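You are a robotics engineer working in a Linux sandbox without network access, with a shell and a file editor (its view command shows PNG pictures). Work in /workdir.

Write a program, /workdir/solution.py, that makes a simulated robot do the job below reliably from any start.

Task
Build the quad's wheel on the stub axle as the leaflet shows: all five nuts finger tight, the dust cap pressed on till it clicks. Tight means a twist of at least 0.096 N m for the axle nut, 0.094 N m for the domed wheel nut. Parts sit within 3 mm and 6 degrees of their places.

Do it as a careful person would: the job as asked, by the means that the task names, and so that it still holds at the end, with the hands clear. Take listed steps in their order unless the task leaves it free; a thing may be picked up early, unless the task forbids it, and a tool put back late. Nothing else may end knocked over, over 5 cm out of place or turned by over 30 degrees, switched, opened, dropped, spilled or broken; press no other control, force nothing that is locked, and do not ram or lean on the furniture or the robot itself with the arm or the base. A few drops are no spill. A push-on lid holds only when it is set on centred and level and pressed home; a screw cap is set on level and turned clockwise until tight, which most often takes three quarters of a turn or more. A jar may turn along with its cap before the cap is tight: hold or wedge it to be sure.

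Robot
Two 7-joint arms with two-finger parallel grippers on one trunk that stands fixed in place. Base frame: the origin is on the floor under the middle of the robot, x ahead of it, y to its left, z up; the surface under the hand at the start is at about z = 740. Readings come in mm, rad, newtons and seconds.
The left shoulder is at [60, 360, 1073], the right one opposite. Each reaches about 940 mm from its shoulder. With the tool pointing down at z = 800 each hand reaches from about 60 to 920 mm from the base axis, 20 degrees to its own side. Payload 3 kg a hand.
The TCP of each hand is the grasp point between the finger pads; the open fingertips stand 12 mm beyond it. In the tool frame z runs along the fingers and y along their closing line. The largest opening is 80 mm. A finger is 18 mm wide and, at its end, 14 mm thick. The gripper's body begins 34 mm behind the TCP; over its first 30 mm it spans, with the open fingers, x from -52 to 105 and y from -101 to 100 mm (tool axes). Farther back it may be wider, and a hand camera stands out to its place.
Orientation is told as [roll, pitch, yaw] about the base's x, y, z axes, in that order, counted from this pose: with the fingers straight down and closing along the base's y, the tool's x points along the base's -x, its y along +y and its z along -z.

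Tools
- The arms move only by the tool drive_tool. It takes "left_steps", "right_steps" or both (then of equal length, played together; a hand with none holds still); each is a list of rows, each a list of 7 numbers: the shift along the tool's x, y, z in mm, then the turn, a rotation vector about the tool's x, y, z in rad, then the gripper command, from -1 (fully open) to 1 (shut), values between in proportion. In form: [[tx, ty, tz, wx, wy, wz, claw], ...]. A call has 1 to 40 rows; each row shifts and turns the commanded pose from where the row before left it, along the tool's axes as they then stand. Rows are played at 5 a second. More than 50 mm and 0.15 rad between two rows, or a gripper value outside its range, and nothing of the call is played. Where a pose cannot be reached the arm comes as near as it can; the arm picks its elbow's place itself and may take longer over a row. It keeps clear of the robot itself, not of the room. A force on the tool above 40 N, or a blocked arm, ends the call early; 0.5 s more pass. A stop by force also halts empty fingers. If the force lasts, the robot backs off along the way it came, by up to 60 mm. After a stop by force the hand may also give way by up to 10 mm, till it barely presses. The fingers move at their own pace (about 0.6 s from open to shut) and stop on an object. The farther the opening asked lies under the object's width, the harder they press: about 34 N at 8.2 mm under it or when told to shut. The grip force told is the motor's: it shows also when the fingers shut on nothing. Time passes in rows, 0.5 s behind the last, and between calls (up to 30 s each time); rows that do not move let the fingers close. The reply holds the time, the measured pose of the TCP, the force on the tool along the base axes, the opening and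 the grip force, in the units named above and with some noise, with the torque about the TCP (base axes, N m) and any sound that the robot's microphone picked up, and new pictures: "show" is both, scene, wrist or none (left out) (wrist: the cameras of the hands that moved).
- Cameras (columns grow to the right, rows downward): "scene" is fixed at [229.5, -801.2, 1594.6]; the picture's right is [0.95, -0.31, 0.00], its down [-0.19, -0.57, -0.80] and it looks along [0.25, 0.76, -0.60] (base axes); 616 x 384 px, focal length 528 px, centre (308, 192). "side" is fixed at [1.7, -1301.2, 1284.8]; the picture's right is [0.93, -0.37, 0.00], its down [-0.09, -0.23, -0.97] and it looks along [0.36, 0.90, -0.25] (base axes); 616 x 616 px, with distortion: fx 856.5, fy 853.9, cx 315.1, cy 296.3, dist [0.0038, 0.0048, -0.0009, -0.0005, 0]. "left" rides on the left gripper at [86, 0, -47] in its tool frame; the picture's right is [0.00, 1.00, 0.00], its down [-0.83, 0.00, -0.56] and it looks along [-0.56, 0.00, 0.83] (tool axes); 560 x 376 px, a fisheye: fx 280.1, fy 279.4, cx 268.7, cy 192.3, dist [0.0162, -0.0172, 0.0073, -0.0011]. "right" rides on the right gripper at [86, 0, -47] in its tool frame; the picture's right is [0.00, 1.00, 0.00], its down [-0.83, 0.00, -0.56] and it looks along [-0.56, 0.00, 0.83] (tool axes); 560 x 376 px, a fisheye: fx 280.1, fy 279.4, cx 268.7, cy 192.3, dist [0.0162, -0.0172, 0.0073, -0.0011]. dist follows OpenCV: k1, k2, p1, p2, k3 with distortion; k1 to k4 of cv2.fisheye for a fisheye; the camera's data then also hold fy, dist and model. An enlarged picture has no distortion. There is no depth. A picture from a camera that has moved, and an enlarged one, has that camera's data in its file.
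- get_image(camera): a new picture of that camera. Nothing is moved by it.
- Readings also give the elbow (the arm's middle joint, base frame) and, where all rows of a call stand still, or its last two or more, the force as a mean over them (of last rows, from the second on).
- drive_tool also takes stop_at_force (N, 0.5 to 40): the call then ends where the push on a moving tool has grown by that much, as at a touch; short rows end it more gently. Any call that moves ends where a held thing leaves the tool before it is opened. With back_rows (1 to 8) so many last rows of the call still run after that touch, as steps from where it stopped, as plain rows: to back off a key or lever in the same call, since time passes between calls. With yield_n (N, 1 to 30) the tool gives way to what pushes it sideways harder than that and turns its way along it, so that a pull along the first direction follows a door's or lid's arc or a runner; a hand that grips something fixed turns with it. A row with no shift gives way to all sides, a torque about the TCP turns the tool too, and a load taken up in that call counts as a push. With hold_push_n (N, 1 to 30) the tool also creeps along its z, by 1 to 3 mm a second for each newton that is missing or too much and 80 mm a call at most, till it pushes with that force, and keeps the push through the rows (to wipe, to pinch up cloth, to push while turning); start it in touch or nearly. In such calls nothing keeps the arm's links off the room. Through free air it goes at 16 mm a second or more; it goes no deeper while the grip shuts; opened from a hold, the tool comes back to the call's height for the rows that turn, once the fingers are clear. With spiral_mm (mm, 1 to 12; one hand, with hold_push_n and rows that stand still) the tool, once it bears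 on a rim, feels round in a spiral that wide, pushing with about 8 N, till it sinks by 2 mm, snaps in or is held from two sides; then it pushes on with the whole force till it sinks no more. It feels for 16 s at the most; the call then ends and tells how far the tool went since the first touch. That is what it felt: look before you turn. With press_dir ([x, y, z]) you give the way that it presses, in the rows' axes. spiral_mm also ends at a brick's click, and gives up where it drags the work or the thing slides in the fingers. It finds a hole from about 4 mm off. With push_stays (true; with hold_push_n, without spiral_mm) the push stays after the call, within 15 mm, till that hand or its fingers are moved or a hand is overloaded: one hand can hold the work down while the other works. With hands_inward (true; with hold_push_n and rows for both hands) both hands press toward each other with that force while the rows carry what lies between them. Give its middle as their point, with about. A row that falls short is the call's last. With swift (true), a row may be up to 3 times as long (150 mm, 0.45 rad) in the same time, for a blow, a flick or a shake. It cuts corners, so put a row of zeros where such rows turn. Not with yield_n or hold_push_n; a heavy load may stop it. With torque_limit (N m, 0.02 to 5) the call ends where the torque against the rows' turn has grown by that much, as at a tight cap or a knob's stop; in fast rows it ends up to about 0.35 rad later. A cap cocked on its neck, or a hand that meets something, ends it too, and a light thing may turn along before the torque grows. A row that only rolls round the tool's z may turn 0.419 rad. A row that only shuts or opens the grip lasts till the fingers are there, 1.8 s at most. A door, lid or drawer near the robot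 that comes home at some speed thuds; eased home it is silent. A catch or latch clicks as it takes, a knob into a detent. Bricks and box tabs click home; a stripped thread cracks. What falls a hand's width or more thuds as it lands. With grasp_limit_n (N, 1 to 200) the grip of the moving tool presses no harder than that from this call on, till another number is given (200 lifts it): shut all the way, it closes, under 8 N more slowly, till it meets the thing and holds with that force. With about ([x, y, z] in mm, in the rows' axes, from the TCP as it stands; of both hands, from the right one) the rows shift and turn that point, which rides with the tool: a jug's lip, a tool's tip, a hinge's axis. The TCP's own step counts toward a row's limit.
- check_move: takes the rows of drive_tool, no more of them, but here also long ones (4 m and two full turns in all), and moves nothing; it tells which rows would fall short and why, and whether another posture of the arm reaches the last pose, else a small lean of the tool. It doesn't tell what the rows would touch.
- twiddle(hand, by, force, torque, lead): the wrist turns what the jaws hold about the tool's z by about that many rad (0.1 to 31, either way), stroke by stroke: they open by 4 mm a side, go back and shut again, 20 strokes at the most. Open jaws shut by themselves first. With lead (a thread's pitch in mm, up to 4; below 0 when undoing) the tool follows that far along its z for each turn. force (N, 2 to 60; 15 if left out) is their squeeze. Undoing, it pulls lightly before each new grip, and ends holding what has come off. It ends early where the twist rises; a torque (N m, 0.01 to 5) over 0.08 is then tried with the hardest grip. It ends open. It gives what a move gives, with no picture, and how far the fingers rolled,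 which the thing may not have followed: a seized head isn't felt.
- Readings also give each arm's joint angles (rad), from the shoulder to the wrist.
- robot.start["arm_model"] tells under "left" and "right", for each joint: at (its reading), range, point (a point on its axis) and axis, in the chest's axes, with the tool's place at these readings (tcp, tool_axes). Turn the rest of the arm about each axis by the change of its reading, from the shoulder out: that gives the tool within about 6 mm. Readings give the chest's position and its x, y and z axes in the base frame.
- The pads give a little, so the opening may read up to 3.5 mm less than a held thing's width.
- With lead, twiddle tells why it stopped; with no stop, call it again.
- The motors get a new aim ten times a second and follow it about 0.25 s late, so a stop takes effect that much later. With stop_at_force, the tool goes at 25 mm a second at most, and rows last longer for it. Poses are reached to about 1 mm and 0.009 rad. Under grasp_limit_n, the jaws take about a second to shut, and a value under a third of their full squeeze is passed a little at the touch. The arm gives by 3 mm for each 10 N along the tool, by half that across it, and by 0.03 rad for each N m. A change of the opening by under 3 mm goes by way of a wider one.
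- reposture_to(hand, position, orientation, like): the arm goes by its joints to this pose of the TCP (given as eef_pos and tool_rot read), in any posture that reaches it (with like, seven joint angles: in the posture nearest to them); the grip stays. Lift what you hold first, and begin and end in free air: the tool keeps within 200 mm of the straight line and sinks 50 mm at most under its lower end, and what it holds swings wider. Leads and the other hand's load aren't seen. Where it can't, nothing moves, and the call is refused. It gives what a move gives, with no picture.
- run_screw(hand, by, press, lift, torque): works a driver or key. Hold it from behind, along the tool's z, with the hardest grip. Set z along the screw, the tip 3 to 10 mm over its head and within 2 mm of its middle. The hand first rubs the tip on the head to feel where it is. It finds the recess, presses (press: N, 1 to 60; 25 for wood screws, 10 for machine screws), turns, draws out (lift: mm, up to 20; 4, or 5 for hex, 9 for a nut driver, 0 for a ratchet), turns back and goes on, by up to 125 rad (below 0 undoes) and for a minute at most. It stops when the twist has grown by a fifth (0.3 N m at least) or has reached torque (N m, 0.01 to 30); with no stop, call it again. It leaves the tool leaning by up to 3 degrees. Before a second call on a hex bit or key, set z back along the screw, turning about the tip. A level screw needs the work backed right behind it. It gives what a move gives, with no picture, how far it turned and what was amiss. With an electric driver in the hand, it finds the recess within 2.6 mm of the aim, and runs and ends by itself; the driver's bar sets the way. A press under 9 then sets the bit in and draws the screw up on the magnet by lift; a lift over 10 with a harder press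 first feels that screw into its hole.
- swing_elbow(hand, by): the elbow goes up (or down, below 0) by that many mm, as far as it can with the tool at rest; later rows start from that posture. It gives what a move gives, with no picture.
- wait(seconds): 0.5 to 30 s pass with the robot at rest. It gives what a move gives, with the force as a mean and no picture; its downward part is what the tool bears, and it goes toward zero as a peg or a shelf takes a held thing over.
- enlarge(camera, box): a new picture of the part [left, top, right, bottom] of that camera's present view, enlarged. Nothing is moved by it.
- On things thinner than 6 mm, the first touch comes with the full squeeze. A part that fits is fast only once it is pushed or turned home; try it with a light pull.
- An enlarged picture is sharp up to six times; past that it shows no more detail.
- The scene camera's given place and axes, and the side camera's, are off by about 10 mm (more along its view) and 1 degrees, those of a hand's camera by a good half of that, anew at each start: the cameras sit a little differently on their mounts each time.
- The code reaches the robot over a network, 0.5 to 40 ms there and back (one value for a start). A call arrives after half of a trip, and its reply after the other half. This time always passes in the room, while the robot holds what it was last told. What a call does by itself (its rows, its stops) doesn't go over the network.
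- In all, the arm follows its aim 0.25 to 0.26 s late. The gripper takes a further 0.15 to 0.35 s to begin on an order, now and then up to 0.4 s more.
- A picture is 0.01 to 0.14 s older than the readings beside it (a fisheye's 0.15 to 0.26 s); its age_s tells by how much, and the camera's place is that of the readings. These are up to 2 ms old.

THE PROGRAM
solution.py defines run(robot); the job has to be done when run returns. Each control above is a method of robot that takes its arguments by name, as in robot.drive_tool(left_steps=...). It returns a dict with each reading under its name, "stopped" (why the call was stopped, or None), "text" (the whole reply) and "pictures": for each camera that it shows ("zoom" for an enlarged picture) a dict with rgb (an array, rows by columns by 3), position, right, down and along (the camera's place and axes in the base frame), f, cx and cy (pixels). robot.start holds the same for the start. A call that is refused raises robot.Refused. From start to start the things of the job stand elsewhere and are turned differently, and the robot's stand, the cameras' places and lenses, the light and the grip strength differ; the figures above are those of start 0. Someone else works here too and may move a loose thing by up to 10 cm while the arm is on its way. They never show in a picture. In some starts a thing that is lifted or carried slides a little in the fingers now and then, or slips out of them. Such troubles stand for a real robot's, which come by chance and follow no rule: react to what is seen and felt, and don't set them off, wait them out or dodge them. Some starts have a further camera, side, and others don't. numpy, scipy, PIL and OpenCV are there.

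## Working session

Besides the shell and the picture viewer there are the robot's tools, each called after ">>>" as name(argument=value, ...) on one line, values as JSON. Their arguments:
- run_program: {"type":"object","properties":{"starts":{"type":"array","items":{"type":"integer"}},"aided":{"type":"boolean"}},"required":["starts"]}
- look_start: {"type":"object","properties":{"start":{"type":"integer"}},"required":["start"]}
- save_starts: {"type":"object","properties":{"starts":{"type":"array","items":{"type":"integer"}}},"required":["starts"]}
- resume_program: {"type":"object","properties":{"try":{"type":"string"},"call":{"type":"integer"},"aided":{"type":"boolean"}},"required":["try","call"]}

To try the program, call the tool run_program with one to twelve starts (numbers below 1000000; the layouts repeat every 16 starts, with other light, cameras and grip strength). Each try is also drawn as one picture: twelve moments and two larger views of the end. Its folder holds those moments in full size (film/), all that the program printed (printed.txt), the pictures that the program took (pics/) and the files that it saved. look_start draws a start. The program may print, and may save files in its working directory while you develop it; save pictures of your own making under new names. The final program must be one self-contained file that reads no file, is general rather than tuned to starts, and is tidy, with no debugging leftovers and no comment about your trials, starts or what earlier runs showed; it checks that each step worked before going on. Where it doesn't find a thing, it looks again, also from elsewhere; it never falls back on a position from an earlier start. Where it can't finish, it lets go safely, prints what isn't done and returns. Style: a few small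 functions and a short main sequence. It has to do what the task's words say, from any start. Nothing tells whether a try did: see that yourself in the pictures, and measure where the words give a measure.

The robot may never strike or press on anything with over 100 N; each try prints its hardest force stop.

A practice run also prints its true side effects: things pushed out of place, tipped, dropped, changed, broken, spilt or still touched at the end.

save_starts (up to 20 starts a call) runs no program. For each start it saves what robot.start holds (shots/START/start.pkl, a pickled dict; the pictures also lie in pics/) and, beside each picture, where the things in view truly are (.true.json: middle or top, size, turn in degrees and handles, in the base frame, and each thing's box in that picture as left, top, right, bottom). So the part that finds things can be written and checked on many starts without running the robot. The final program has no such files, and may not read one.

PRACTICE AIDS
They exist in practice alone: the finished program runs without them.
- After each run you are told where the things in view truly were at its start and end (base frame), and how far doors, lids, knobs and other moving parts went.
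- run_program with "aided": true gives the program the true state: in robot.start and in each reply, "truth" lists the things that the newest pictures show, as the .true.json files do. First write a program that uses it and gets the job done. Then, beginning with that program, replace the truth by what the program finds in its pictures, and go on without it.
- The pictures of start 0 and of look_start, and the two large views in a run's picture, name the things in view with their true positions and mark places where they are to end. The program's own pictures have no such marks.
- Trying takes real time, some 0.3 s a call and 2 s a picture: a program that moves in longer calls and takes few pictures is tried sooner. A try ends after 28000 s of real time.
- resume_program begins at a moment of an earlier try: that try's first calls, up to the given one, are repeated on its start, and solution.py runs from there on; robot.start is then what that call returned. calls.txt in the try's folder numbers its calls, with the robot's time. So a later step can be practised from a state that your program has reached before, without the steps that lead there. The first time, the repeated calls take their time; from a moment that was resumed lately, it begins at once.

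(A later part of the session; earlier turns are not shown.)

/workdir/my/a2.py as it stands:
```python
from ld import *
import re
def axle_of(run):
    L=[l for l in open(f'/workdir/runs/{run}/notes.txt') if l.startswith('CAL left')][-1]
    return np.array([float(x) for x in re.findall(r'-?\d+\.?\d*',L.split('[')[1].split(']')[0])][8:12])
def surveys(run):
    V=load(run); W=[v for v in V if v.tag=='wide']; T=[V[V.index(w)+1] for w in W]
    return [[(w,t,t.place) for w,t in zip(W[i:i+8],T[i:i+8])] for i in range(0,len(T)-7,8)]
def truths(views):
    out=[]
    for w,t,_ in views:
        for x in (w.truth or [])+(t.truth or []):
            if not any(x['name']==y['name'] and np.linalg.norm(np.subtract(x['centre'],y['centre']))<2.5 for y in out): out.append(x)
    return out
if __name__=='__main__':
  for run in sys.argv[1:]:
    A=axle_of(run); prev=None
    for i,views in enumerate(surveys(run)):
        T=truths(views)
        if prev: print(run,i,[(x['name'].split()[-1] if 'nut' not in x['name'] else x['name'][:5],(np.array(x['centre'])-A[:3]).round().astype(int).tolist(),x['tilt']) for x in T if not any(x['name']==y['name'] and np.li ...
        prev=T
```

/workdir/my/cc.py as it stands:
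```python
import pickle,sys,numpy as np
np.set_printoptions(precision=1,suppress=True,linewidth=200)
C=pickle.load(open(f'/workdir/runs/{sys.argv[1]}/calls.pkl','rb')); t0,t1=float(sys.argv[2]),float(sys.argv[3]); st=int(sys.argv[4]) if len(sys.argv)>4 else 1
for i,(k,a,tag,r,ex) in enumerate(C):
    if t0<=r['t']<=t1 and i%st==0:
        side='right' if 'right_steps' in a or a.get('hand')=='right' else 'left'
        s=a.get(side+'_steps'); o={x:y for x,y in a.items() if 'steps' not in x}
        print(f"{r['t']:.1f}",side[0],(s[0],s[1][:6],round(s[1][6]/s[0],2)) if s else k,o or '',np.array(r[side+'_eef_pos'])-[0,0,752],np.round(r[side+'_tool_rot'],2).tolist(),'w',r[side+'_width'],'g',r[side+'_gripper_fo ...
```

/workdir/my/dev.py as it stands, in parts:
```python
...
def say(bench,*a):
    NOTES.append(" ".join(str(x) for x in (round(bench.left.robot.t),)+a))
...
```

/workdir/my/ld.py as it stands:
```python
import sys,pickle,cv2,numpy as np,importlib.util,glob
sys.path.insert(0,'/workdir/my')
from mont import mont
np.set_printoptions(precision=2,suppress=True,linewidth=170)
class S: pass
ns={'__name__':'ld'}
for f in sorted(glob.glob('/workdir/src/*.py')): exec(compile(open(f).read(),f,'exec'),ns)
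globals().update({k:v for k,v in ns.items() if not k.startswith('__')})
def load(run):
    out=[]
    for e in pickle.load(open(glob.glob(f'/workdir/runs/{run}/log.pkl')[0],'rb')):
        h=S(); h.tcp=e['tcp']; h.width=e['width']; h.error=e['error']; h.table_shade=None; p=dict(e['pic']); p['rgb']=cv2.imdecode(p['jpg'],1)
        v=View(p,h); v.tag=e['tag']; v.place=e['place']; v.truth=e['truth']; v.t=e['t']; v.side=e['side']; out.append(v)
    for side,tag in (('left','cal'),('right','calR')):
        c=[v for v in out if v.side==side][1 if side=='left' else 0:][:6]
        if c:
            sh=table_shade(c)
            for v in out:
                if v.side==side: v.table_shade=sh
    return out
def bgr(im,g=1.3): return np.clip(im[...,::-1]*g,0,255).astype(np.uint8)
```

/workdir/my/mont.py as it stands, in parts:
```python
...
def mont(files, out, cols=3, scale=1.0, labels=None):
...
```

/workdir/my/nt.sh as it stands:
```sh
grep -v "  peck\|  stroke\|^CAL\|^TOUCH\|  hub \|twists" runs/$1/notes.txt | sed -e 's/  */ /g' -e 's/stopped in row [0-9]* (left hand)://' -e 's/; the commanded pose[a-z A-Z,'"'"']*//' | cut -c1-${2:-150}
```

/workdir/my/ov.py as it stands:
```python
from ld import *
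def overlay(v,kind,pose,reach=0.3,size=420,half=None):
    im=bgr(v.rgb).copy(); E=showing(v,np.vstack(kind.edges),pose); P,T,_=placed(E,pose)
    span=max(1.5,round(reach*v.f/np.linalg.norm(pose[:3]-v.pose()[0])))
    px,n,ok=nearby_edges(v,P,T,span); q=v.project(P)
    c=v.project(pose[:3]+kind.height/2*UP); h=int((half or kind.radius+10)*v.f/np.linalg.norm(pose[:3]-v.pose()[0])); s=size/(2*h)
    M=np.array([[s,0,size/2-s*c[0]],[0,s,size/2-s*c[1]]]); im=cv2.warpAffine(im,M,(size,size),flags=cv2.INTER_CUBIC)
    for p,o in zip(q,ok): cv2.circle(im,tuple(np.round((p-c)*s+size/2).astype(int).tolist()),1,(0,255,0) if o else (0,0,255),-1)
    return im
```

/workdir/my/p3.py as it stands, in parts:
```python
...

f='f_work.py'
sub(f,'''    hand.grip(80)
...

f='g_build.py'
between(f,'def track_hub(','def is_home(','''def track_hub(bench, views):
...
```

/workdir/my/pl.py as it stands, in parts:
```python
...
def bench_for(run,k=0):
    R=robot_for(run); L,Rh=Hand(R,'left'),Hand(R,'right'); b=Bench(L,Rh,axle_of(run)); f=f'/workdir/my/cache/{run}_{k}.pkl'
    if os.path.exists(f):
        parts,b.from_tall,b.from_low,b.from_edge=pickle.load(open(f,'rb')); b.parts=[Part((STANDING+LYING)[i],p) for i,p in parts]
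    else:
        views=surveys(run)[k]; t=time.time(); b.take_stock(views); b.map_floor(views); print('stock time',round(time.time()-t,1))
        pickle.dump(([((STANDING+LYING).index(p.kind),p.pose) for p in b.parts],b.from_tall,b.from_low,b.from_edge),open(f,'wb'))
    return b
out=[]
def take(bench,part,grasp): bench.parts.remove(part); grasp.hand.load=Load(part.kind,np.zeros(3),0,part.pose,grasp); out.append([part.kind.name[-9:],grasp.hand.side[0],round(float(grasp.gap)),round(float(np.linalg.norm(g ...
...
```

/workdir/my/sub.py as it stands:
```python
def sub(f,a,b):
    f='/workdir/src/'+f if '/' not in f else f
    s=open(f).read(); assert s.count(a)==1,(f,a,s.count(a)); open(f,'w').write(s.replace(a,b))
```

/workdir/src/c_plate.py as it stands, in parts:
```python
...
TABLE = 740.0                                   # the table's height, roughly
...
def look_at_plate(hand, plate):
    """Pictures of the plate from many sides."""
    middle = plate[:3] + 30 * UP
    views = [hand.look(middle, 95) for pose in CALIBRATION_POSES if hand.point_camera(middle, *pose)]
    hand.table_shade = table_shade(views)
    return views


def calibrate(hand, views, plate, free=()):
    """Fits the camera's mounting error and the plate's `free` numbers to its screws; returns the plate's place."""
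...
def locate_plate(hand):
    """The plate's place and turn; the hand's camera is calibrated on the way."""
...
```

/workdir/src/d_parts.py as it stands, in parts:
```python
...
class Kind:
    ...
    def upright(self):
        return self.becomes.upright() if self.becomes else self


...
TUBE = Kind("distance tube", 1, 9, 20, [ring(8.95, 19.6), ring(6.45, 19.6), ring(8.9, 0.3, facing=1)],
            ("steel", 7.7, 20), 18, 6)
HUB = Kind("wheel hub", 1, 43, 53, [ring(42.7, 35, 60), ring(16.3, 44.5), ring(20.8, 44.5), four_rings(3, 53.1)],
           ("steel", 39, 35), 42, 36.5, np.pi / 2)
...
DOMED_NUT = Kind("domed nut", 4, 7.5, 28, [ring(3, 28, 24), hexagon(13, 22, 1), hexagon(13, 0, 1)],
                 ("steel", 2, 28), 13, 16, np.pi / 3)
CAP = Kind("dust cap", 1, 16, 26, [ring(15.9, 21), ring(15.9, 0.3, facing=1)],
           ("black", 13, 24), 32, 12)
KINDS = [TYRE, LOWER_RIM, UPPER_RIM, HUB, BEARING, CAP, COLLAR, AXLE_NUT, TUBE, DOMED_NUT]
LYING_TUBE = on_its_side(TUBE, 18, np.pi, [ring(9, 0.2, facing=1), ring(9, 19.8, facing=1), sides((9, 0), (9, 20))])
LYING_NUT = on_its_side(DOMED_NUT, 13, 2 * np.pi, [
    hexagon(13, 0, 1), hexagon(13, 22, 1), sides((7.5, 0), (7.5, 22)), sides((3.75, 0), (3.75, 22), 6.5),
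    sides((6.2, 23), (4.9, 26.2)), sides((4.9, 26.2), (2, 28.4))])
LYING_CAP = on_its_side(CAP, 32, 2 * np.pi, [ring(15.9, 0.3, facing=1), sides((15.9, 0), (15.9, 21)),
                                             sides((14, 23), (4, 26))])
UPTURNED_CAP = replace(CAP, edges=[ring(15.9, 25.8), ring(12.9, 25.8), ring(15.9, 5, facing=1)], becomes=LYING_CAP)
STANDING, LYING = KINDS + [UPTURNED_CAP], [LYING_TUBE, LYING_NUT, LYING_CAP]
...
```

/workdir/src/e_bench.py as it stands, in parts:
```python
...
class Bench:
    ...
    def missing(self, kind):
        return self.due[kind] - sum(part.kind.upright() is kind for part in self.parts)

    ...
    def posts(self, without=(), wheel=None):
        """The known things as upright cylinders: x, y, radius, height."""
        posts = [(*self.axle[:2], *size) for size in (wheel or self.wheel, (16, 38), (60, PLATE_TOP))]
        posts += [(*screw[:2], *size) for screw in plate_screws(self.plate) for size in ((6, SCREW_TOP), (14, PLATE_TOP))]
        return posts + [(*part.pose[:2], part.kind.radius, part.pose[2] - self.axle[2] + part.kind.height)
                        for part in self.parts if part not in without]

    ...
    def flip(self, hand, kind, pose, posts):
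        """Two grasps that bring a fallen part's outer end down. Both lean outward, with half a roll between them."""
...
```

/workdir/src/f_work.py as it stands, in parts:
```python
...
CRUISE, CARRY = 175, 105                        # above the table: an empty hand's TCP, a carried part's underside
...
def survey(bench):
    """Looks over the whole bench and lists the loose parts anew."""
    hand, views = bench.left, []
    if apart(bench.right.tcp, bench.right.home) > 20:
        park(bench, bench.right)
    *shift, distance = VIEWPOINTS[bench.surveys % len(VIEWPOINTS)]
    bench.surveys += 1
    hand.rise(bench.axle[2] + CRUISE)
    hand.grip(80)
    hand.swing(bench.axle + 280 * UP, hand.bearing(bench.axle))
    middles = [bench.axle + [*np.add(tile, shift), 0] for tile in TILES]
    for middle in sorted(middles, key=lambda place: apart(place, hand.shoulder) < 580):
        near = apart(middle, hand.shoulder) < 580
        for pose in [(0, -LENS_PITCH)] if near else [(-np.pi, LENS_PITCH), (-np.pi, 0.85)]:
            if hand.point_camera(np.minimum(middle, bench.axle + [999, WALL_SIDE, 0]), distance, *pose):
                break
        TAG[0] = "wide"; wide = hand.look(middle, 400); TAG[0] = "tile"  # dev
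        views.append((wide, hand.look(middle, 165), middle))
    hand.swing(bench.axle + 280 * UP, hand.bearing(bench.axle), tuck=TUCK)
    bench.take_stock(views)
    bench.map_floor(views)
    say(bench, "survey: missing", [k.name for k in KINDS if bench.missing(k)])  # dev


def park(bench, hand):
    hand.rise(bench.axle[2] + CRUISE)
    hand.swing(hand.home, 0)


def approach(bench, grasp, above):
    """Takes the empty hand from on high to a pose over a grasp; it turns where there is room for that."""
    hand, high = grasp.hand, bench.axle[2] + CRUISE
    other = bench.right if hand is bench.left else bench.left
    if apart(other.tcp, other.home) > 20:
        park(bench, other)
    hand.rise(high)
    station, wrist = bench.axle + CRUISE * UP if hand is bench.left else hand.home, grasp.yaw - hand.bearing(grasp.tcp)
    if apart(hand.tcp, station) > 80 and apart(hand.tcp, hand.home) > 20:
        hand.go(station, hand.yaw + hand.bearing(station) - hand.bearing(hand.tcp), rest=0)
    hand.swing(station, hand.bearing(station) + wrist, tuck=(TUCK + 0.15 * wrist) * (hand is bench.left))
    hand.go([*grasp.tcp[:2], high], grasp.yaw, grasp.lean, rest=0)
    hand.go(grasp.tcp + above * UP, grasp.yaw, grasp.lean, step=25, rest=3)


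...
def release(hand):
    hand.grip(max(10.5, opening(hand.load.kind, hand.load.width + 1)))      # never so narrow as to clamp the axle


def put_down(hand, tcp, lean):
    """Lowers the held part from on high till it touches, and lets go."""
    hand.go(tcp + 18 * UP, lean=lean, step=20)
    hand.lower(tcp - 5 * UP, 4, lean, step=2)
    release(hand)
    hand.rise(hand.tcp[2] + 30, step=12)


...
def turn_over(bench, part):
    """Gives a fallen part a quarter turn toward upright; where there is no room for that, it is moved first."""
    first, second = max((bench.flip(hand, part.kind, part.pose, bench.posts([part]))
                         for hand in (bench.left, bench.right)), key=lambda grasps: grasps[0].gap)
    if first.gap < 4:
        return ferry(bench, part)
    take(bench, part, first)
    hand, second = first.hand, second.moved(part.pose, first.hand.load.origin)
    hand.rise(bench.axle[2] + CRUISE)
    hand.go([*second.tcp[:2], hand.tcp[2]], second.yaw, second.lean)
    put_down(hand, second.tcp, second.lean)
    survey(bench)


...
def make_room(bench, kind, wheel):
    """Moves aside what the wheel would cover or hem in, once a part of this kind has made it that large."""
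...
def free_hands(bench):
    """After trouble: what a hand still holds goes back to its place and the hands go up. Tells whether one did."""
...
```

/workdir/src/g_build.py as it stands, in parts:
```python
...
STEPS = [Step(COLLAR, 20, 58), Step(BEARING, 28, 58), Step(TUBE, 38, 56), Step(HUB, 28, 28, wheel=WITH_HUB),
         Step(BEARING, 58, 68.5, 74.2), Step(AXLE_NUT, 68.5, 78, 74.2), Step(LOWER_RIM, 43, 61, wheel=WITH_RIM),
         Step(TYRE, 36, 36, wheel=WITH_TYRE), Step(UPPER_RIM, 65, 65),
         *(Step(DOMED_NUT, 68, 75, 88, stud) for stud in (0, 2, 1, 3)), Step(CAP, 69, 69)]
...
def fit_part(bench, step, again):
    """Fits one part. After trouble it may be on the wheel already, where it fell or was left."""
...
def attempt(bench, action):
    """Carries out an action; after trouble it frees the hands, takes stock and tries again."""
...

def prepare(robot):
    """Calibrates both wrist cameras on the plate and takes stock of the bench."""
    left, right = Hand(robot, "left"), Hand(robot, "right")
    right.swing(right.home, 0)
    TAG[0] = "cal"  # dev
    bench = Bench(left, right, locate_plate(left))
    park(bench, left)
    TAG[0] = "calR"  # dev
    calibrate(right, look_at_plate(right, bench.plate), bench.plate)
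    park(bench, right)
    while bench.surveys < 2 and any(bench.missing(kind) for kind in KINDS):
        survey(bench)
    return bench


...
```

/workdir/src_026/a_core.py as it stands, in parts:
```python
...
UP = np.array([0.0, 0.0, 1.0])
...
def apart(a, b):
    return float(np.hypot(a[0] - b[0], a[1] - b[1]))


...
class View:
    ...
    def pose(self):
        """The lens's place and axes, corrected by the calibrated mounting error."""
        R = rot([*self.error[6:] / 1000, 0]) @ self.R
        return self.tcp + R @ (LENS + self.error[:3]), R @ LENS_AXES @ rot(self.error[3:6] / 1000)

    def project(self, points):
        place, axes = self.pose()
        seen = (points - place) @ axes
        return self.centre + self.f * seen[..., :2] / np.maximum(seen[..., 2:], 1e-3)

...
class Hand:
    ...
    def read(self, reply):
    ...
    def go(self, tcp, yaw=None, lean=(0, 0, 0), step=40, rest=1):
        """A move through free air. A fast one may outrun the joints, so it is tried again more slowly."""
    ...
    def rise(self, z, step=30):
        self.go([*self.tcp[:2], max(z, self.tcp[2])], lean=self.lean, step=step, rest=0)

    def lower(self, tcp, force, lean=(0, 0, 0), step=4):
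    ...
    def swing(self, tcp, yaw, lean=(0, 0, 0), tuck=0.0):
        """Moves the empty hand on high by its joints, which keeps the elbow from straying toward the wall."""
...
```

```bash
cd /workdir && cat > my/p4.py <<'EOF'
import sys; sys.path.insert(0,'/workdir/my')
from sub import sub
def between(f,a,b,new):
    f='/workdir/src/'+f; s=open(f).read(); i=s.index(a); j=s.index(b,i) if b else len(s); open(f,'w').write(s[:i]+new+s[j:])
between('g_build.py','def prepare(',None,'''def prepare(left, right):
    """Calibrates both wrist cameras on the plate and takes stock of the bench."""
    park(right)
    TAG[0] = "cal"  # dev
    bench = Bench(left, right, locate_plate(left))
    park(left)
    TAG[0] = "calR"  # dev
    calibrate(right, look_at_plate(right, bench.plate), bench.plate)
    while bench.surveys < 2 and any(bench.missing(kind) for kind in KINDS):
        survey(bench)
    return bench


def do_step(bench, step):
    if step.wheel:
        attempt(bench, lambda again: make_room(bench, step.kind, step.wheel))
    if step.kind is HUB:
        bench.hub = np.r_[bench.axle, 0, 0, 0]
    attempt(bench, lambda again: fit_part(bench, step, again))
    bench.due[step.kind] -= 1
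    bench.wheel = step.wheel or bench.wheel


def run(robot):
    hands, bench, steps = [Hand(robot, side) for side in ("left", "right")], None, list(STEPS)
    try:
        bench = prepare(*hands)
        while steps:
            do_step(bench, steps[0])
            steps.pop(0)
    except (Trouble, robot.Refused) as trouble:
        print(f"Stopped: {trouble}. Not fitted: {', '.join(step.kind.name for step in steps)}.")
    with suppress(Trouble, robot.Refused):
        if bench:
            free_hands(bench)
        for hand in hands:
            park(hand)
''')
f='f_work.py'
sub(f,'''    if apart(bench.right.tcp, bench.right.home) > 20:
        park(bench, bench.right)
''','''    park(bench.right)
''')
sub(f,'''def park(bench, hand):
    hand.rise(bench.axle[2] + CRUISE)
    hand.swing(hand.home, 0)
''','''def park(hand):
    if apart(hand.tcp, hand.home) > 10:
        hand.rise(TABLE + CRUISE)
        hand.swing(hand.home, 0)
''')
sub(f,'''    other = bench.right if hand is bench.left else bench.left
    if apart(other.tcp, other.home) > 20:
        park(bench, other)
''','''    park(bench.right if hand is bench.left else bench.left)
''')
sub('a_core.py','''        self.go([*self.tcp[:2], max(z, self.tcp[2])], lean=self.lean, step=step, rest=0)
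''','''        if z > self.tcp[2] + 2:
            self.go([*self.tcp[:2], z], lean=self.lean, step=step, rest=0)
''')
EOF
python3 my/p4.py && cat > my/t14.py <<'EOF'

def _drop(bench,kind):
    best=None
    for part in [p for p in bench.parts if p.kind is kind]:
        g=max((bench.grasp(h,kind,part.pose,bench.posts([part]),(0,0.25,-0.25,0.38)) for h in (bench.left,bench.right)),key=lambda g:g.worth+3*(g.hand is bench.left))
        if g.gap>3 and (best is None or g.gap>best[1].gap): best=part,g
    if not best: return say(bench,"skip",kind.name)
    part,grasp=best; hand=grasp.hand
    take(bench,part,grasp)
    hand.go(hand.tcp-35*UP,lean=hand.lean); release(hand); hand.rise(bench.axle[2]+CRUISE)
def _truth(bench,key):
    park(bench.left); T=bench.left.robot.get_image(camera="scene").get("truth") or []
    say(bench,"TRUTH",[(t["centre"],t["tilt"],t["yaw"]) for t in T if key in t["name"]])
def _run(robot):
    bench=prepare(Hand(robot,"left"),Hand(robot,"right"))
    fake=replace(TUBE,becomes=LYING_TUBE); tube=[p for p in bench.parts if p.kind is TUBE][0]; tube.kind=fake
    try:
        while any(p.kind is fake for p in bench.parts): turn_over(bench,[p for p in bench.parts if p.kind is fake][0])
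    except Trouble as e: say(bench,"TROUBLE",e); free_hands(bench); survey(bench)
    for kind in (CAP,DOMED_NUT):
        try: _drop(bench,kind)
        except Trouble as e: say(bench,"TROUBLE",e); free_hands(bench)
    survey(bench)
    for kind,key in ((TUBE,"tube"),(DOMED_NUT,"wheel nut"),(CAP,"cap")):
        _truth(bench,key)
        for _ in range(5):
            fallen=[p for p in bench.parts if p.kind.becomes and p.kind.upright() is kind]
            if not fallen: break
            try: turn_over(bench,fallen[0])
            except Trouble as e:
                say(bench,"TROUBLE",e,CALLS[-1][-1][:150])
                if not free_hands(bench): survey(bench)
                if "no free" in str(e) or "no hand" in str(e): break
    park(bench.left)
EOF
python3 - <<'EOF'
import sys; sys.path.insert(0,'/workdir/my')
from sub import sub
sub('f_work.py','''[k.name for k in KINDS if bench.missing(k)])  # dev''','''[k.name for k in KINDS if bench.missing(k)], [(p.kind.name, "lying" if p.kind in LYING else "other", p.pose[:4]) for p in bench.parts if p.kind.becomes or p.pose[2] > bench.axle[2] + 5])  # dev''')
sub('f_work.py','''    put_down(hand, second.tcp, second.lean)
''','''    put_down(hand, second.tcp, second.lean)
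    say(bench, "flipped", part.kind.name, hand.side, second.tcp, "gap", round(first.gap, 1))  # dev
''')
EOF
sh mk.sh my/t14.py; cd my; cat > pl2.py <<'EOF'
from pl import *
# plan a recovery of a lying tube / nut / upturned cap on every cached layout
for run in sys.argv[1:]:
  for fallen in (LYING_TUBE,LYING_NUT,UPTURNED_CAP,LYING_CAP):
    b=bench_for(run); t=time.time(); part=[p for p in b.parts if p.kind is fallen.upright()][0]; part.kind=fallen; part.pose[3]=1.0; out.clear()
    try:
        for i in range(3):
            part=[p for p in b.parts if p.kind is fallen][0]
            f,s=max((b.flip(h,fallen,part.pose,b.posts([part])) for h in (b.left,b.right)),key=lambda g:g[0].gap)
            if f.gap>=4: break
            ns['ferry'](b,part)
        print(run,fallen.name,out,f.hand.side,round(f.gap,1),round(time.time()-t,1))
    except Trouble as e: print(run,fallen.name,'FAIL',e,round(time.time()-t,1))
EOF
python3 pl2.py 026_start0 025_start1 022_start2 025_start3 026_start6 025_start8 026_start9 025_start12 026_start14
```

```text
026_start0 distance tube [['ance tube', 'l', 10, 0.25, ('->', [-147, 296], [-123, 189])]] left 8.4 0.4
026_start0 domed nut [['domed nut', 'l', 21, 0.0, ('->', [-27, -295], [-69, -297])]] left 8.4 0.6
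026_start0 dust cap [['dust cap', 'l', 31, 0.0, ('->', [120, 33], [-114, 171])]] left 8.9 1.3
026_start0 dust cap [['dust cap', 'l', 29, 0.0, ('->', [120, 33], [-114, 171])]] left 8.9 0.1
025_start1 distance tube [['ance tube', 'l', 12, 0.0, ('->', [-162, -84], [138, 144])]] left 6.4 0.3
025_start1 domed nut [['wheel hub', 'l', 15, 0.0, ('->', [73, -332], [12, -306])], ['wheel hub', 'l', 34, 0.0, ('->', [12, -306], [147, 279])], ['domed nut', 'l', 6, 0.5, ('->', [159, -308], [-195, -243])]] left 0.0 7.5
025_start1 dust cap [['dust cap', 'l', 15, 0.0, ('->', [-109, -93], [-195, -243])]] right 8.3 3.5
025_start1 dust cap [['dust cap', 'l', 11, 0.0, ('->', [-109, -93], [-186, -252])]] left 8.2 0.8
022_start2 distance tube [['ance tube', 'l', 36, 0.0, ('->', [-177, 109], [-114, 108])]] left 8.4 0.2
022_start2 domed nut [['domed nut', 'l', 26, 0.0, ('->', [22, -306], [-177, -243])]] left 8.4 0.3
022_start2 dust cap [['dust cap', 'r', 12, 0.0, ('->', [123, -343], [-195, -342])]] right 6.1 1.3
022_start2 dust cap FAIL no hand can get at the dust cap 2.3
025_start3 distance tube [['ance tube', 'l', 22, 0.0, ('->', [-161, 73], [-141, 108])]] left 8.4 0.3
025_start3 domed nut [['domed nut', 'l', 14, 0.25, ('->', [19, -350], [-150, -279])]] left 8.4 0.3
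025_start3 dust cap [['dust cap', 'r', 22, 0.0, ('->', [14, -118], [-159, -216])]] right 8.9 1.0
025_start3 dust cap [['dust cap', 'l', 15, 0.0, ('->', [14, -118], [-159, -225])]] left 8.9 0.3
026_start6 distance tube [['ance tube', 'l', 3, 0.5, ('->', [-102, 56], [-141, 45])]] left 8.4 0.2
026_start6 domed nut [['domed nut', 'l', 9, 0.0, ('->', [-48, -96], [-168, 27])]] left 8.4 0.3
026_start6 dust cap [['dust cap', 'l', 13, 0.12, ('->', [129, -33], [-168, 27])]] left 8.9 0.8
026_start6 dust cap [['dust cap', 'l', 20, 0.25, ('->', [129, -33], [-141, 261])]] left 8.9 0.2
025_start8 distance tube [['ance tube', 'l', 14, 0.38, ('->', [153, 55], [-159, 54])]] left 8.4 0.5
025_start8 domed nut [[' rim half', 'l', 30, 0.0, ('->', [-52, -196], [-87, -171])], ['domed nut', 'l', 12, 0.0, ('->', [-65, -287], [-168, -333])]] left 8.4 6.2
025_start8 dust cap [] left 8.9 0.0
025_start8 dust cap [['dust cap', 'l', 23, 0.0, ('->', [-132, -19], [-168, 18])]] left 8.9 0.2
026_start9 distance tube [['ance tube', 'l', 8, 0.0, ('->', [-42, -286], [-159, -261])]] left 7.9 0.2
026_start9 domed nut [['domed nut', 'l', 20, 0.0, ('->', [-114, -47], [-168, -72])]] left 8.4 0.2
026_start9 dust cap [['dust cap', 'r', 11, 0.0, ('->', [-24, -378], [-168, -261])]] left 8.9 1.0
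026_start9 dust cap [['dust cap', 'l', 10, 0.38, ('->', [-24, -378], [-168, -261])]] left 7.1 0.2
025_start12 distance tube [] left 7.5 0.0
025_start12 domed nut FAIL no hand can get at the domed nut 1.8
025_start12 dust cap [['dust cap', 'l', 23, 0.0, ('->', [105, 25], [-177, -243])]] right 8.9 1.5
025_start12 dust cap [['dust cap', 'l', 12, 0.0, ('->', [105, 25], [-114, -279])]] left 8.5 0.2
026_start14 distance tube [['ance tube', 'l', 16, 0.25, ('->', [144, -16], [-150, -99])]] left 8.4 0.2
026_start14 domed nut [['domed nut', 'l', 21, 0.0, ('->', [-198, 44], [-159, -90])]] left 8.4 0.2
026_start14 dust cap [] right 8.9 0.0
026_start14 dust cap [['dust cap', 'l', 21, 0.0, ('->', [-108, -31], [-159, -72])]] left 8.9 0.3
```

>>> run_program(starts=[4,5,7,10], aided=true)

```text
start 4: the program ran to its end; ended at 446 s after 266 calls; force stops 0; side effects: none; picture: runs/027_start4/film.png
truly, at the start (base frame, mm): brass collar middle [571.0, 336.0, 744.0], turned -123.0 degrees; distance tube middle [486.0, 205.0, 750.0], turned -50.0 degrees; wheel bearing middle [759.0, 272.0, 745.0], turned 59.0 degrees; wheel bearing middle [813.0, 190.0, 745.0], turned -13.0 degrees; wheel hub middle [779.0, -124.0, 766.0], turned 21.0 degrees; red rim half middle [774.0, 44.0, 751.0], turned -90.0 degrees; red rim half middle [564.0, 52.0, 751.0], turned -86.0 degrees; knobbly tyre middle [737.0, 424.0, 769.0], turned -91.0 degrees; axle nut middle [532.0, 275.0, 745.0], turned -145.0 degrees; domed wheel nut middle [502.0, -96.0, 754.0], turned -29.0 degrees; domed wheel nut middle [490.0, -57.0, 754.0], turned 137.0 degrees; domed wheel nut middle [583.0, 215.0, 754.0], turned -3.0 degrees; domed wheel nut middle [560.0, -41.0, 754.0], turned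 83.0 degrees; black dust cap middle [589.0, 259.0, 753.0], turned 103.0 degrees; copper-wound armature middle [748.0, -237.0, 809.0], turned -90.0 degrees; brass brush holder middle [571.0, -212.0, 747.0], turned 5.0 degrees
truly, at the end (base frame, mm): brass collar middle [571.0, 336.0, 744.0], turned -123.0 degrees; distance tube middle [610.0, -84.0, 749.0], turned 117.0 degrees; wheel bearing middle [759.0, 272.0, 745.0], turned 59.0 degrees; wheel bearing middle [813.0, 190.0, 745.0], turned -13.0 degrees; wheel hub middle [779.0, -124.0, 766.0], turned 21.0 degrees; red rim half middle [774.0, 44.0, 751.0], turned -90.0 degrees; red rim half middle [564.0, 52.0, 751.0], turned -86.0 degrees; knobbly tyre middle [737.0, 424.0, 769.0], turned -91.0 degrees; axle nut middle [532.0, 275.0, 745.0], turned -145.0 degrees; domed wheel nut middle [502.0, -96.0, 754.0], turned -29.0 degrees; domed wheel nut middle [514.0, -51.0, 746.0], turned 105.0 degrees; domed wheel nut middle [583.0, 215.0, 754.0], turned -3.0 degrees; domed wheel nut middle [560.0, -41.0, 754.0], turned 83.0 degrees; black dust cap middle [642.0, 296.0, 753.0], turned 119.0 degrees; motor bearing middle [508.0, -382.0, 745.0], turned -90.0 degrees; motor bearing middle [508.0, -447.0, 745.0], turned -90.0 degrees
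t 446.3

start 5: the program ran to its end; ended at 389 s after 240 calls; force stops 0; side effects: none; picture: runs/027_start5/film.png
truly, at the start (base frame, mm): brass collar middle [521.0, 23.0, 744.0], turned -127.0 degrees; distance tube middle [526.0, 242.0, 750.0], turned 5.0 degrees; wheel bearing middle [515.0, 439.0, 745.0], turned -103.0 degrees; wheel bearing middle [607.0, -12.0, 745.0], turned -89.0 degrees; wheel hub middle [696.0, -90.0, 766.0], turned -85.0 degrees; red rim half middle [793.0, 65.0, 751.0], turned -90.0 degrees; red rim half middle [627.0, 97.0, 751.0], turned 167.0 degrees; knobbly tyre middle [725.0, 507.0, 769.0], turned 56.0 degrees; axle nut middle [589.0, 208.0, 745.0], turned -46.0 degrees; domed wheel nut middle [785.0, 157.0, 754.0], turned 81.0 degrees; domed wheel nut middle [842.0, -46.0, 754.0], turned -7.0 degrees; domed wheel nut middle [552.0, -94.0, 754.0], turned 44.0 degrees; domed wheel nut middle [657.0, -164.0, 754.0], turned 47.0 degrees; black dust cap middle [549.0, 318.0, 753.0], turned -60.0 degrees; copper-wound armature middle [748.0, -187.0, 809.0], turned -90.0 degrees; brass brush holder middle [571.0, -216.0, 747.0], turned -20.0 degrees
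truly, at the end (base frame, mm): brass collar middle [521.0, 23.0, 744.0], turned -127.0 degrees; distance tube middle [526.0, 242.0, 750.0], turned 5.0 degrees; wheel bearing middle [515.0, 439.0, 745.0], turned -103.0 degrees; wheel bearing middle [607.0, -12.0, 745.0], turned -89.0 degrees; wheel hub middle [696.0, -90.0, 766.0], turned -85.0 degrees; red rim half middle [793.0, 65.0, 751.0], turned -90.0 degrees; red rim half middle [627.0, 97.0, 751.0], turned 167.0 degrees; knobbly tyre middle [725.0, 507.0, 769.0], turned 56.0 degrees; axle nut middle [589.0, 208.0, 745.0], turned -46.0 degrees; domed wheel nut middle [785.0, 157.0, 754.0], turned 81.0 degrees; domed wheel nut middle [842.0, -46.0, 754.0], turned -7.0 degrees; domed wheel nut middle [513.0, -59.0, 746.0], turned 46.0 degrees; domed wheel nut middle [657.0, -164.0, 754.0], turned 47.0 degrees; black dust cap middle [547.0, 326.0, 753.0], turned -61.0 degrees; motor bearing middle [508.0, -397.0, 745.0], turned -90.0 degrees; motor bearing middle [508.0, -332.0, 745.0], turned -90.0 degrees
t 388.8

start 7: the program ran to its end; ended at 336 s after 205 calls; force stops 0; side effects: none; picture: runs/027_start7/film.png
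truly, at the start (base frame, mm): brass collar middle [498.0, 347.0, 744.0], turned 54.0 degrees; distance tube middle [557.0, 470.0, 750.0], turned -35.0 degrees; wheel bearing middle [569.0, 323.0, 745.0], turned 112.0 degrees; wheel bearing middle [500.0, 164.0, 745.0], turned -173.0 degrees; wheel hub middle [688.0, -77.0, 766.0], turned -91.0 degrees; red rim half middle [786.0, 77.0, 751.0], turned -93.0 degrees; red rim half middle [618.0, 90.0, 751.0], turned -101.0 degrees; knobbly tyre middle [727.0, 445.0, 769.0], turned 89.0 degrees; axle nut middle [782.0, 173.0, 745.0], turned -2.0 degrees; domed wheel nut middle [600.0, -99.0, 754.0], turned -138.0 degrees; domed wheel nut middle [519.0, 66.0, 754.0], turned -176.0 degrees; domed wheel nut middle [790.0, 217.0, 754.0], turned -29.0 degrees; domed wheel nut middle [845.0, -123.0, 754.0], turned -115.0 degrees; black dust cap middle [595.0, -47.0, 753.0], turned 112.0 degrees; copper-wound armature middle [748.0, -187.0, 809.0], turned -90.0 degrees; brass brush holder middle [571.0, -162.0, 747.0], turned 5.0 degrees
truly, at the end (base frame, mm): brass collar middle [498.0, 347.0, 744.0], turned 54.0 degrees; distance tube middle [557.0, 470.0, 750.0], turned -35.0 degrees; wheel bearing middle [569.0, 323.0, 745.0], turned 112.0 degrees; wheel bearing middle [500.0, 164.0, 745.0], turned -173.0 degrees; wheel hub middle [688.0, -77.0, 766.0], turned -91.0 degrees; red rim half middle [786.0, 77.0, 751.0], turned -93.0 degrees; red rim half middle [618.0, 90.0, 751.0], turned -101.0 degrees; knobbly tyre middle [727.0, 445.0, 769.0], turned 89.0 degrees; axle nut middle [782.0, 173.0, 745.0], turned -2.0 degrees; domed wheel nut middle [600.0, -100.0, 754.0], turned -138.0 degrees; domed wheel nut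 middle [519.0, 66.0, 754.0], turned -176.0 degrees; domed wheel nut middle [790.0, 217.0, 754.0], turned -29.0 degrees; domed wheel nut middle [845.0, -123.0, 754.0], turned -115.0 degrees; black dust cap middle [595.0, -47.0, 753.0], turned 112.0 degrees; motor bearing middle [508.0, -397.0, 745.0], turned -90.0 degrees; motor bearing middle [508.0, -332.0, 745.0], turned -90.0 degrees
t 335.7

start 10: the program ran to its end; ended at 334 s after 215 calls; force stops 0; side effects: none; picture: runs/027_start10/film.png
truly, at the start (base frame, mm): brass collar middle [531.0, 285.0, 744.0], turned -31.0 degrees; distance tube middle [586.0, -50.0, 750.0], turned -177.0 degrees; wheel bearing middle [685.0, 378.0, 745.0], turned 13.0 degrees; wheel bearing middle [496.0, -34.0, 745.0], turned 1.0 degrees; wheel hub middle [673.0, -10.0, 766.0], turned -92.0 degrees; red rim half middle [743.0, 115.0, 751.0], turned -90.0 degrees; red rim half middle [546.0, 191.0, 751.0], turned 89.0 degrees; knobbly tyre middle [554.0, 573.0, 769.0], turned 22.0 degrees; axle nut middle [745.0, 302.0, 745.0], turned -100.0 degrees; domed wheel nut middle [652.0, 104.0, 754.0], turned 139.0 degrees; domed wheel nut middle [564.0, 40.0, 754.0], turned 101.0 degrees; domed wheel nut middle [455.0, 122.0, 754.0], turned 76.0 degrees; domed wheel nut middle [614.0, 95.0, 754.0], turned 132.0 degrees; black dust cap middle [491.0, 380.0, 753.0], turned 112.0 degrees; copper-wound armature middle [698.0, -137.0, 809.0], turned -90.0 degrees; brass brush holder middle [521.0, -112.0, 747.0], turned 5.0 degrees
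truly, at the end (base frame, mm): brass collar middle [531.0, 285.0, 744.0], turned -31.0 degrees; distance tube middle [586.0, -50.0, 750.0], turned -177.0 degrees; wheel bearing middle [685.0, 378.0, 745.0], turned 13.0 degrees; wheel bearing middle [496.0, -34.0, 745.0], turned 1.0 degrees; wheel hub middle [673.0, -10.0, 766.0], turned -92.0 degrees; red rim half middle [743.0, 115.0, 751.0], turned -90.0 degrees; red rim half middle [546.0, 191.0, 751.0], turned 89.0 degrees; knobbly tyre middle [554.0, 573.0, 769.0], turned 22.0 degrees; axle nut middle [745.0, 302.0, 745.0], turned -100.0 degrees; domed wheel nut middle [652.0, 104.0, 754.0], turned 139.0 degrees; domed wheel nut middle [563.0, 41.0, 754.0], turned 99.0 degrees; domed wheel nut middle [455.0, 122.0, 754.0], turned 76.0 degrees; domed wheel nut middle [614.0, 95.0, 754.0], turned 132.0 degrees; black dust cap middle [477.0, 410.0, 753.0], turned 112.0 degrees; motor bearing middle [458.0, -347.0, 745.0], turned -90.0 degrees; black spacer middle [458.0, -472.0, 744.0], turned -90.0 degrees
t 334.1
```

```bash
cd /workdir; for s in 4 5 7 10; do echo "== $s"; sh my/nt.sh 027_start$s 260; done
```

```text
== 4
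111 survey: missing [] []
111 ferry distance tube [485.74 205.15] to [609.79 -84.13] gap 24.0
152 hover distance tube fallen right [485.93 205.75 739.9 ] [0.2 0.6 0. ] 0.93 lean 0.01
188 hover distance tube fallen right [609.95 -84.45 739.9 ] [ 0.16 -0.32 0. ] 0.75 lean 0.82
212 flipped distance tube right [607.69 -85.58 760.53] gap 8.4
250 survey: missing [] [('distance tube', 'lying', array([ 572.72, -210.6 , 739.9 , 1.67]))]
289 hover dust cap left [590.32 254.22 739.9 ] [ 1.74 -4.39 0. ] 0.04 lean 0.00
289 TROUBLE the dust cap is no longer where it was seen
302 hover domed nut left [489.46 -56.92 739.9 ] [-0.69 0.27 0.03] 0.85 lean 0.00
346 survey: missing [] [('distance tube', 'lying', array([ 580.06, -338.31, 739.9 , 0.95]))]
379 TRUTH [([610.0, -84.0, 749.0], 90, 117.0)]
379 TROUBLE no hand can get at the distance tube taken
414 survey: missing [] [('distance tube', 'lying', array([608.54, -80.77, 739.9 , 2.04]))]
446 TRUTH [([502.0, -96.0, 754.0], 0, -29.0), ([514.0, -51.0, 746.0], 90, 105.0), ([583.0, 215.0, 754.0], 0, -3.0), ([560.0, -41.0, 754.0], 0, 83.0)]
446 TRUTH [([642.0, 296.0, 753.0], 0, 119.0)]
== 5
110 survey: missing ['brass collar'] []
172 survey: missing [] []
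211 TROUBLE the left arm was stopped on its way
246 survey: missing [] []
283 hover dust cap left [549.15 318.03 740. ] [0.02 0.32 0. ] 0.91 lean 0.00
310 hover domed nut left [552.16 -93.92 740. ] [0.08 0.33 0. ] 0.92 lean 0.00
356 survey: missing ['brass collar'] []
389 TRUTH [([526.0, 242.0, 750.0], 0, 5.0)]
389 TRUTH [([785.0, 157.0, 754.0], 0, 81.0), ([842.0, -46.0, 754.0], 0, -7.0), ([513.0, -59.0, 746.0], 90, 46.0), ([657.0, -164.0, 754.0], 0, 47.0)]
389 TRUTH [([547.0, 326.0, 753.0], 0, -61.0)]
== 7
113 survey: missing [] []
154 TROUBLE the left arm was stopped on its way
192 survey: missing [] []
229 hover dust cap left [595.1 -46.88 740. ] [-0.27 0.33 0. ] 0.93 lean 0.01
251 hover domed nut left [599.95 -99.78 740. ] [0.55 0.1 0.36] 0.82 lean 0.01
303 survey: missing [] []
336 TRUTH [([557.0, 470.0, 750.0], 0, -35.0)]
336 TRUTH [([600.0, -100.0, 754.0], 0, -138.0), ([519.0, 66.0, 754.0], 0, -176.0), ([790.0, 217.0, 754.0], 0, -29.0), ([845.0, -123.0, 754.0], 0, -115.0)]
336 TRUTH [([595.0, -47.0, 753.0], 0, 112.0)]
== 10
110 survey: missing [] []
150 hover distance tube fallen left [585.28 -48.75 740.1 ] [-0.22 1.72 0. ] 0.66 lean 0.82
width 0.0
164 TROUBLE the fingers missed the distance tube
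201 survey: missing [] []
237 hover dust cap left [491.07 380.19 740.1 ] [-0.06 -0.21 0. ] 0.91 lean 0.00
258 hover domed nut left [564.11 39.2 740.1 ] [ 0.65 -0.11 -0.11] 0.92 lean 0.00
302 survey: missing [] []
334 TRUTH [([586.0, -50.0, 750.0], 0, -177.0)]
334 TRUTH [([652.0, 104.0, 754.0], 0, 139.0), ([563.0, 41.0, 754.0], 0, 99.0), ([455.0, 122.0, 754.0], 0, 76.0), ([614.0, 95.0, 754.0], 0, 132.0)]
334 TRUTH [([477.0, 410.0, 753.0], 0, 112.0)]
```

```bash
cd /workdir && python3 my/cc.py 027_start5 195 212 | cut -c1-330; echo; python3 my/cc.py 027_start7 140 155 | cut -c1-330; echo; python3 my/cc.py 027_start10 138 165 | cut -c1-260
```

```text
203.2 l (2, [0.0, 0.0, 0.0, 0.0, 0.0, 0.0], 0.25)  [688.2 245.4 268.2] [0.0, 0.0, -0.18] w 30.1 g 0.0 F [0.1, 0.5, 0.1] T 0.01 
207.9 l reposture_to {'hand': 'left', 'position': [688.1268165604154, 245.01036699406308, 915.0], 'orientation': [0.0, 0.0, 2.960376001937271], 'like': [0.059977753614053414, 0.4519079329723018, 0.12123889803846899, 1.8631458639996314, -0.08486722862692829, 0.82653885661786, -3.0809732045705585]} [687.4 245.2 163.5] [0.0, -0.0, 
210.6 l (7, [-153.0, 37.01, -54.83, -0.03, 0.82, 0.07], 0.25)  [669.4 244.9 163.3] [-0.0, 0.1, 2.95] w 30.1 g 0.1 F [0.2, -0.2, -0.5] T -0.02 the left forearm leant on something, up to 88 N | stops so far: 1 | stopped in row 3 (left hand): the arm was 
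211.3 l (12, [-133.08, 34.26, -60.22, -0.03, 0.72, 0.05], 0.25)  [667.3 242.2 162.5] [-0.0, 0.1, 2.95] w 30.1 g 0.1 F [0.0, 0.4, 0.6] T 0.03 the left forearm leant on something, up to 30 N | stops so far: 2 | stopped in row 2 (left hand): the arm was 

144.4 l (2, [0.0, 0.0, 0.0, 0.0, 0.0, 0.0], 0.25)  [688.1 244.4 268.1] [0.0, 0.0, -0.18] w 29.8 g 0.0 F [-0.1, -0.3, 0.2] T 0.01 
149.2 l reposture_to {'hand': 'left', 'position': [688.1733723027334, 244.71991411913794, 915.0], 'orientation': [0.0, 0.0, 2.960278062066722], 'like': [0.06007569348460237, 0.45233787495702726, 0.12123889803846899, 1.8624464204880469, -0.08486722862692829, 0.8268083581447192, -3.0809732045705585]} [687.9 244.7 163. ] [-0.0, 0.0
153.6 l (9, [-132.88, -221.4, -30.78, 0.16, 0.8, -0.4], 0.25)  [667.8 256.1 166.6] [-0.04, 0.1, 2.98] w 29.8 g 0.1 F [0.4, -1.1, 0.6] T 0.0 the left forearm leant on something, up to 137 N | hardest press of base, trunk or arm so far: 93 N | stops so
154.5 l (19, [-109.09, -212.89, -27.91, 0.14, 0.7, -0.37], 0.25)  [662.3 264.1 166. ] [-0.05, 0.13, 2.99] w 29.8 g 0.0 F [-0.4, -0.5, -0.7] T -0.01 the left forearm leant on something, up to 43 N | hardest press of base, trunk or arm so far: 93 N | stops so 

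141.1 l (2, [0.0, 0.0, 0.0, 0.0, 0.0, 0.0], 0.25)  [638.3 295.1 268.3] [0.0, -0.0, -0.11] w 30.3 g 0.1 F [0.5, -0.4, 0.1] T -0.01 
145.9 l reposture_to {'hand': 'left', 'position': [637.8684404680155, 294.91896286525605, 915.1], 'orientation': [0.0, 0.0, 3.0294618825286532], 'like': [-0.009108126977328615, 0.3050113540406205, 0.12123889803846899, 2.0958498736630813, -0.08486722862692829, 
148.4 l (10, [47.41, 331.78, 55.52, -0.22, 0.78, 0.55], 0.25)  [577.6 -43.6 163.8] [0.0, 0.82, 2.48] w 30.3 g 0.2 F [-0.3, -0.1, 0.0] T -0.01 
149.9 l (8, [-75.75, 0.51, 70.25, 0.0, 0.0, -0.0], 0.25)  [575.9 -44.1  74.7] [0.0, 0.82, 2.48] w 30.3 g 0.2 F [0.6, -0.3, -0.5] T 0.02 left hand out of reach, approached as far as the arm can: row 5 (row 5: joint 6 at its end (1 is at the should
150.8 l (4, [-30.04, -2.16, 27.31, 0.0, -0.0, 0.0], 0.25)  [576.6 -44.7  70.4] [0.0, 0.82, 2.48] w 30.3 g 0.0 F [0.6, 0.4, 0.1] T 0.01 left hand out of reach, approached as far as the arm can: row 1 (row 1: joint 6 at its end (1 is at the should
151.9 l (3, [-7.01, -1.09, 5.55, 0.0, -0.0, 0.0], 0.25) {'stop_at_force': 5} [577.7 -43.4  65.7] [-0.0, 0.81, 2.48] w 30.3 g 0.1 F [0.7, 0.7, -0.2] T 0.02 left hand out of reach, approached as far as the arm can: row 3 (row 3: joint 6 at its end (1 is at the s
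152.8 l (5, [-13.77, -0.21, 11.94, -0.0, 0.01, -0.0], 0.25) {'stop_at_force': 5} [577.7 -43.5  63.7] [-0.0, 0.81, 2.48] w 30.3 g 0.1 F [-0.1, 0.6, -0.6] T -0.02 left hand out of reach, approached as far as the arm can: row 2 (row 2: joint 6 at its end (1 is at
153.8 l (8, [-22.54, -0.23, 20.14, -0.0, 0.01, -0.0], 0.25) {'stop_at_force': 5} [578.3 -43.7  59.5] [0.01, 0.81, 2.48] w 30.3 g 0.1 F [-0.2, -0.2, 0.3] T 0.02 left hand out of reach, approached as far as the arm can: row 2 (row 2: joint 6 at its end (1 is at 
155.1 l (11, [-29.79, -0.26, 26.73, 0.0, 0.01, 0.0], 0.25) {'stop_at_force': 5} [579.1 -45.   52. ] [0.0, 0.8, 2.48] w 30.3 g 0.1 F [-0.6, 0.0, -0.1] T -0.02 left hand out of reach, approached as far as the arm can: row 4 (row 4: joint 6 at its end (1 is at th
156.0 l (12, [-34.89, -0.46, 30.81, 0.0, 0.02, -0.0], 0.25) {'stop_at_force': 5} [579.1 -45.7  48.3] [0.0, 0.8, 2.48] w 30.3 g 0.0 F [-0.9, 0.0, 0.4] T -0.01 left hand out of reach, approached as far as the arm can: row 2 (row 2: joint 6 at its end (1 is at th
156.7 l (2, [-22.24, -0.94, 17.98, 0.0, 0.02, -0.0], 0.25)  [579.4 -45.8  47. ] [0.0, 0.8, 2.48] w 30.3 g 0.1 F [0.8, -0.4, 0.7] T -0.01 left hand out of reach, approached as far as the arm can: row 1 (row 1: joint 6 at its end (1 is at the should
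157.4 l (2, [-21.77, -0.87, 17.25, 0.0, 0.02, -0.0], 0.25)  [579.8 -45.4  44.6] [0.0, 0.8, 2.48] w 30.3 g 0.0 F [-0.3, 0.2, -0.2] T -0.01 left hand out of reach, approached as far as the arm can: row 1 (row 1: joint 6 at its end (1 is at the should
158.1 l (2, [-20.68, -0.51, 16.14, 0.0, 0.02, -0.0], 0.25)  [579.8 -45.5  42.8] [0.0, 0.8, 2.48] w 30.3 g 0.1 F [0.0, -0.1, 0.4] T 0.02 left hand out of reach, approached as far as the arm can: row 1 (row 1: joint 6 at its end (1 is at the should
158.8 l (2, [-19.87, -0.56, 15.29, 0.0, 0.02, -0.0], 0.25)  [580.7 -45.8  40.3] [-0.0, 0.79, 2.48] w 30.3 g 0.0 F [0.6, -0.5, -0.6] T -0.01 left hand out of reach, approached as far as the arm can: row 1 (row 1: joint 6 at its end (1 is at the should
159.5 l (2, [-18.99, -0.28, 13.91, -0.0, 0.03, -0.0], 0.25)  [580.6 -45.6  39.3] [-0.0, 0.79, 2.48] w 30.3 g 0.0 F [0.6, 0.3, -0.1] T 0.01 left hand out of reach, approached as far as the arm can: row 1 (row 1: joint 6 at its end (1 is at the should
160.2 l (2, [-18.42, -0.22, 13.57, -0.0, 0.03, -0.0], 0.25)  [580.2 -45.9  38.3] [-0.0, 0.79, 2.48] w 30.3 g 0.0 F [-0.4, -0.2, 0.8] T 0.01 left hand out of reach, approached as far as the arm can: row 1 (row 1: joint 6 at its end (1 is at the should
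160.9 l (2, [-17.91, -0.51, 13.15, -0.0, 0.03, -0.0], 0.25)  [580.5 -45.7  36.7] [-0.0, 0.79, 2.48] w 30.3 g 0.0 F [-0.1, 0.3, -0.5] T 0.03 left hand out of reach, approached as far as the arm can: row 1 (row 1: joint 6 at its end (1 is at the should
161.6 l (2, [-17.21, -0.32, 12.38, -0.0, 0.03, -0.0], 0.25)  [580.3 -45.8  36.1] [-0.0, 0.79, 2.48] w 30.3 g 0.1 F [0.3, -0.2, -0.9] T 0.01 left hand out of reach, approached as far as the arm can: row 1 (row 1: joint 6 at its end (1 is at the should
162.9 l (2, [0.0, 0.0, 0.0, 0.0, 0.0, 0.0], 1.0)  [580.3 -45.9  36.1] [-0.0, 0.79, 2.48] w 0.0 g 18.6 F [-0.5, 0.2, 0.2] T 0.01 
164.4 l (2, [0.0, 0.0, 0.0, 0.0, 0.0, 0.0], 0.25)  [580.2 -45.9  36.1] [-0.0, 0.79, 2.48] w 30.3 g 0.0 F [0.1, -0.4, -0.1] T -0.01 Traceback (most recent call last):
  File "/workdir/my/cc.py", line 5, in <module>
    if t0<=r['t']<=t1 and i%st==0:
           ~^^^^^
KeyError: 't'
Traceback (most recent call last):
  File "/workdir/my/cc.py", line 5, in <module>
    if t0<=r['t']<=t1 and i%st==0:
           ~^^^^^
KeyError: 't'
Traceback (most recent call last):
  File "/workdir/my/cc.py", line 5, in <module>
    if t0<=r['t']<=t1 and i%st==0:
           ~^^^^^
KeyError: 't'
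```

```bash
cd /workdir/my && cat > b1.py <<'EOF'
from a2 import *
from ov import overlay
def crop(v,p,r=32,n=260):
    c=v.project(p); h=r*v.f/np.linalg.norm(p-v.pose()[0]); s=n/(2*h)
    return cv2.warpAffine(bgr(v.rgb,1.2),np.array([[s,0,n/2-s*c[0]],[0,s,n/2-s*c[1]]]),(n,n),flags=cv2.INTER_CUBIC)
if __name__=='__main__':
  ims=[];lab=[]
  for run,ks,p in (('027_start4',(1,2,3),[610,-84,749]),('027_start4',(1,),[573,-210,749]),('027_start4',(2,),[580,-338,749]),('027_start4',(2,3),[514,-51,746]),('027_start5',(3,),[513,-59,746]),('027_start5',(0,1,3),[521,23,744])):
    S=surveys(run); p=np.array(p,float)
    for k in ks:
        for w,t,m in S[k]:
            if abs(p-m)[:2].max()<140: ims.append(crop(t,p)); lab.append(f"{run[9:]}/{k}")
  for run in ('027_start4','027_start10'):
    for v in load(run):
        if v.tag=='hover distance tube': ims.append(cv2.resize(bgr(v.rgb),(260,260))); lab.append(run[9:]+' hover')
  mont(ims[:30],'m1.png',6,1,lab)
EOF
python3 b1.py
```

```text
(no output)
```

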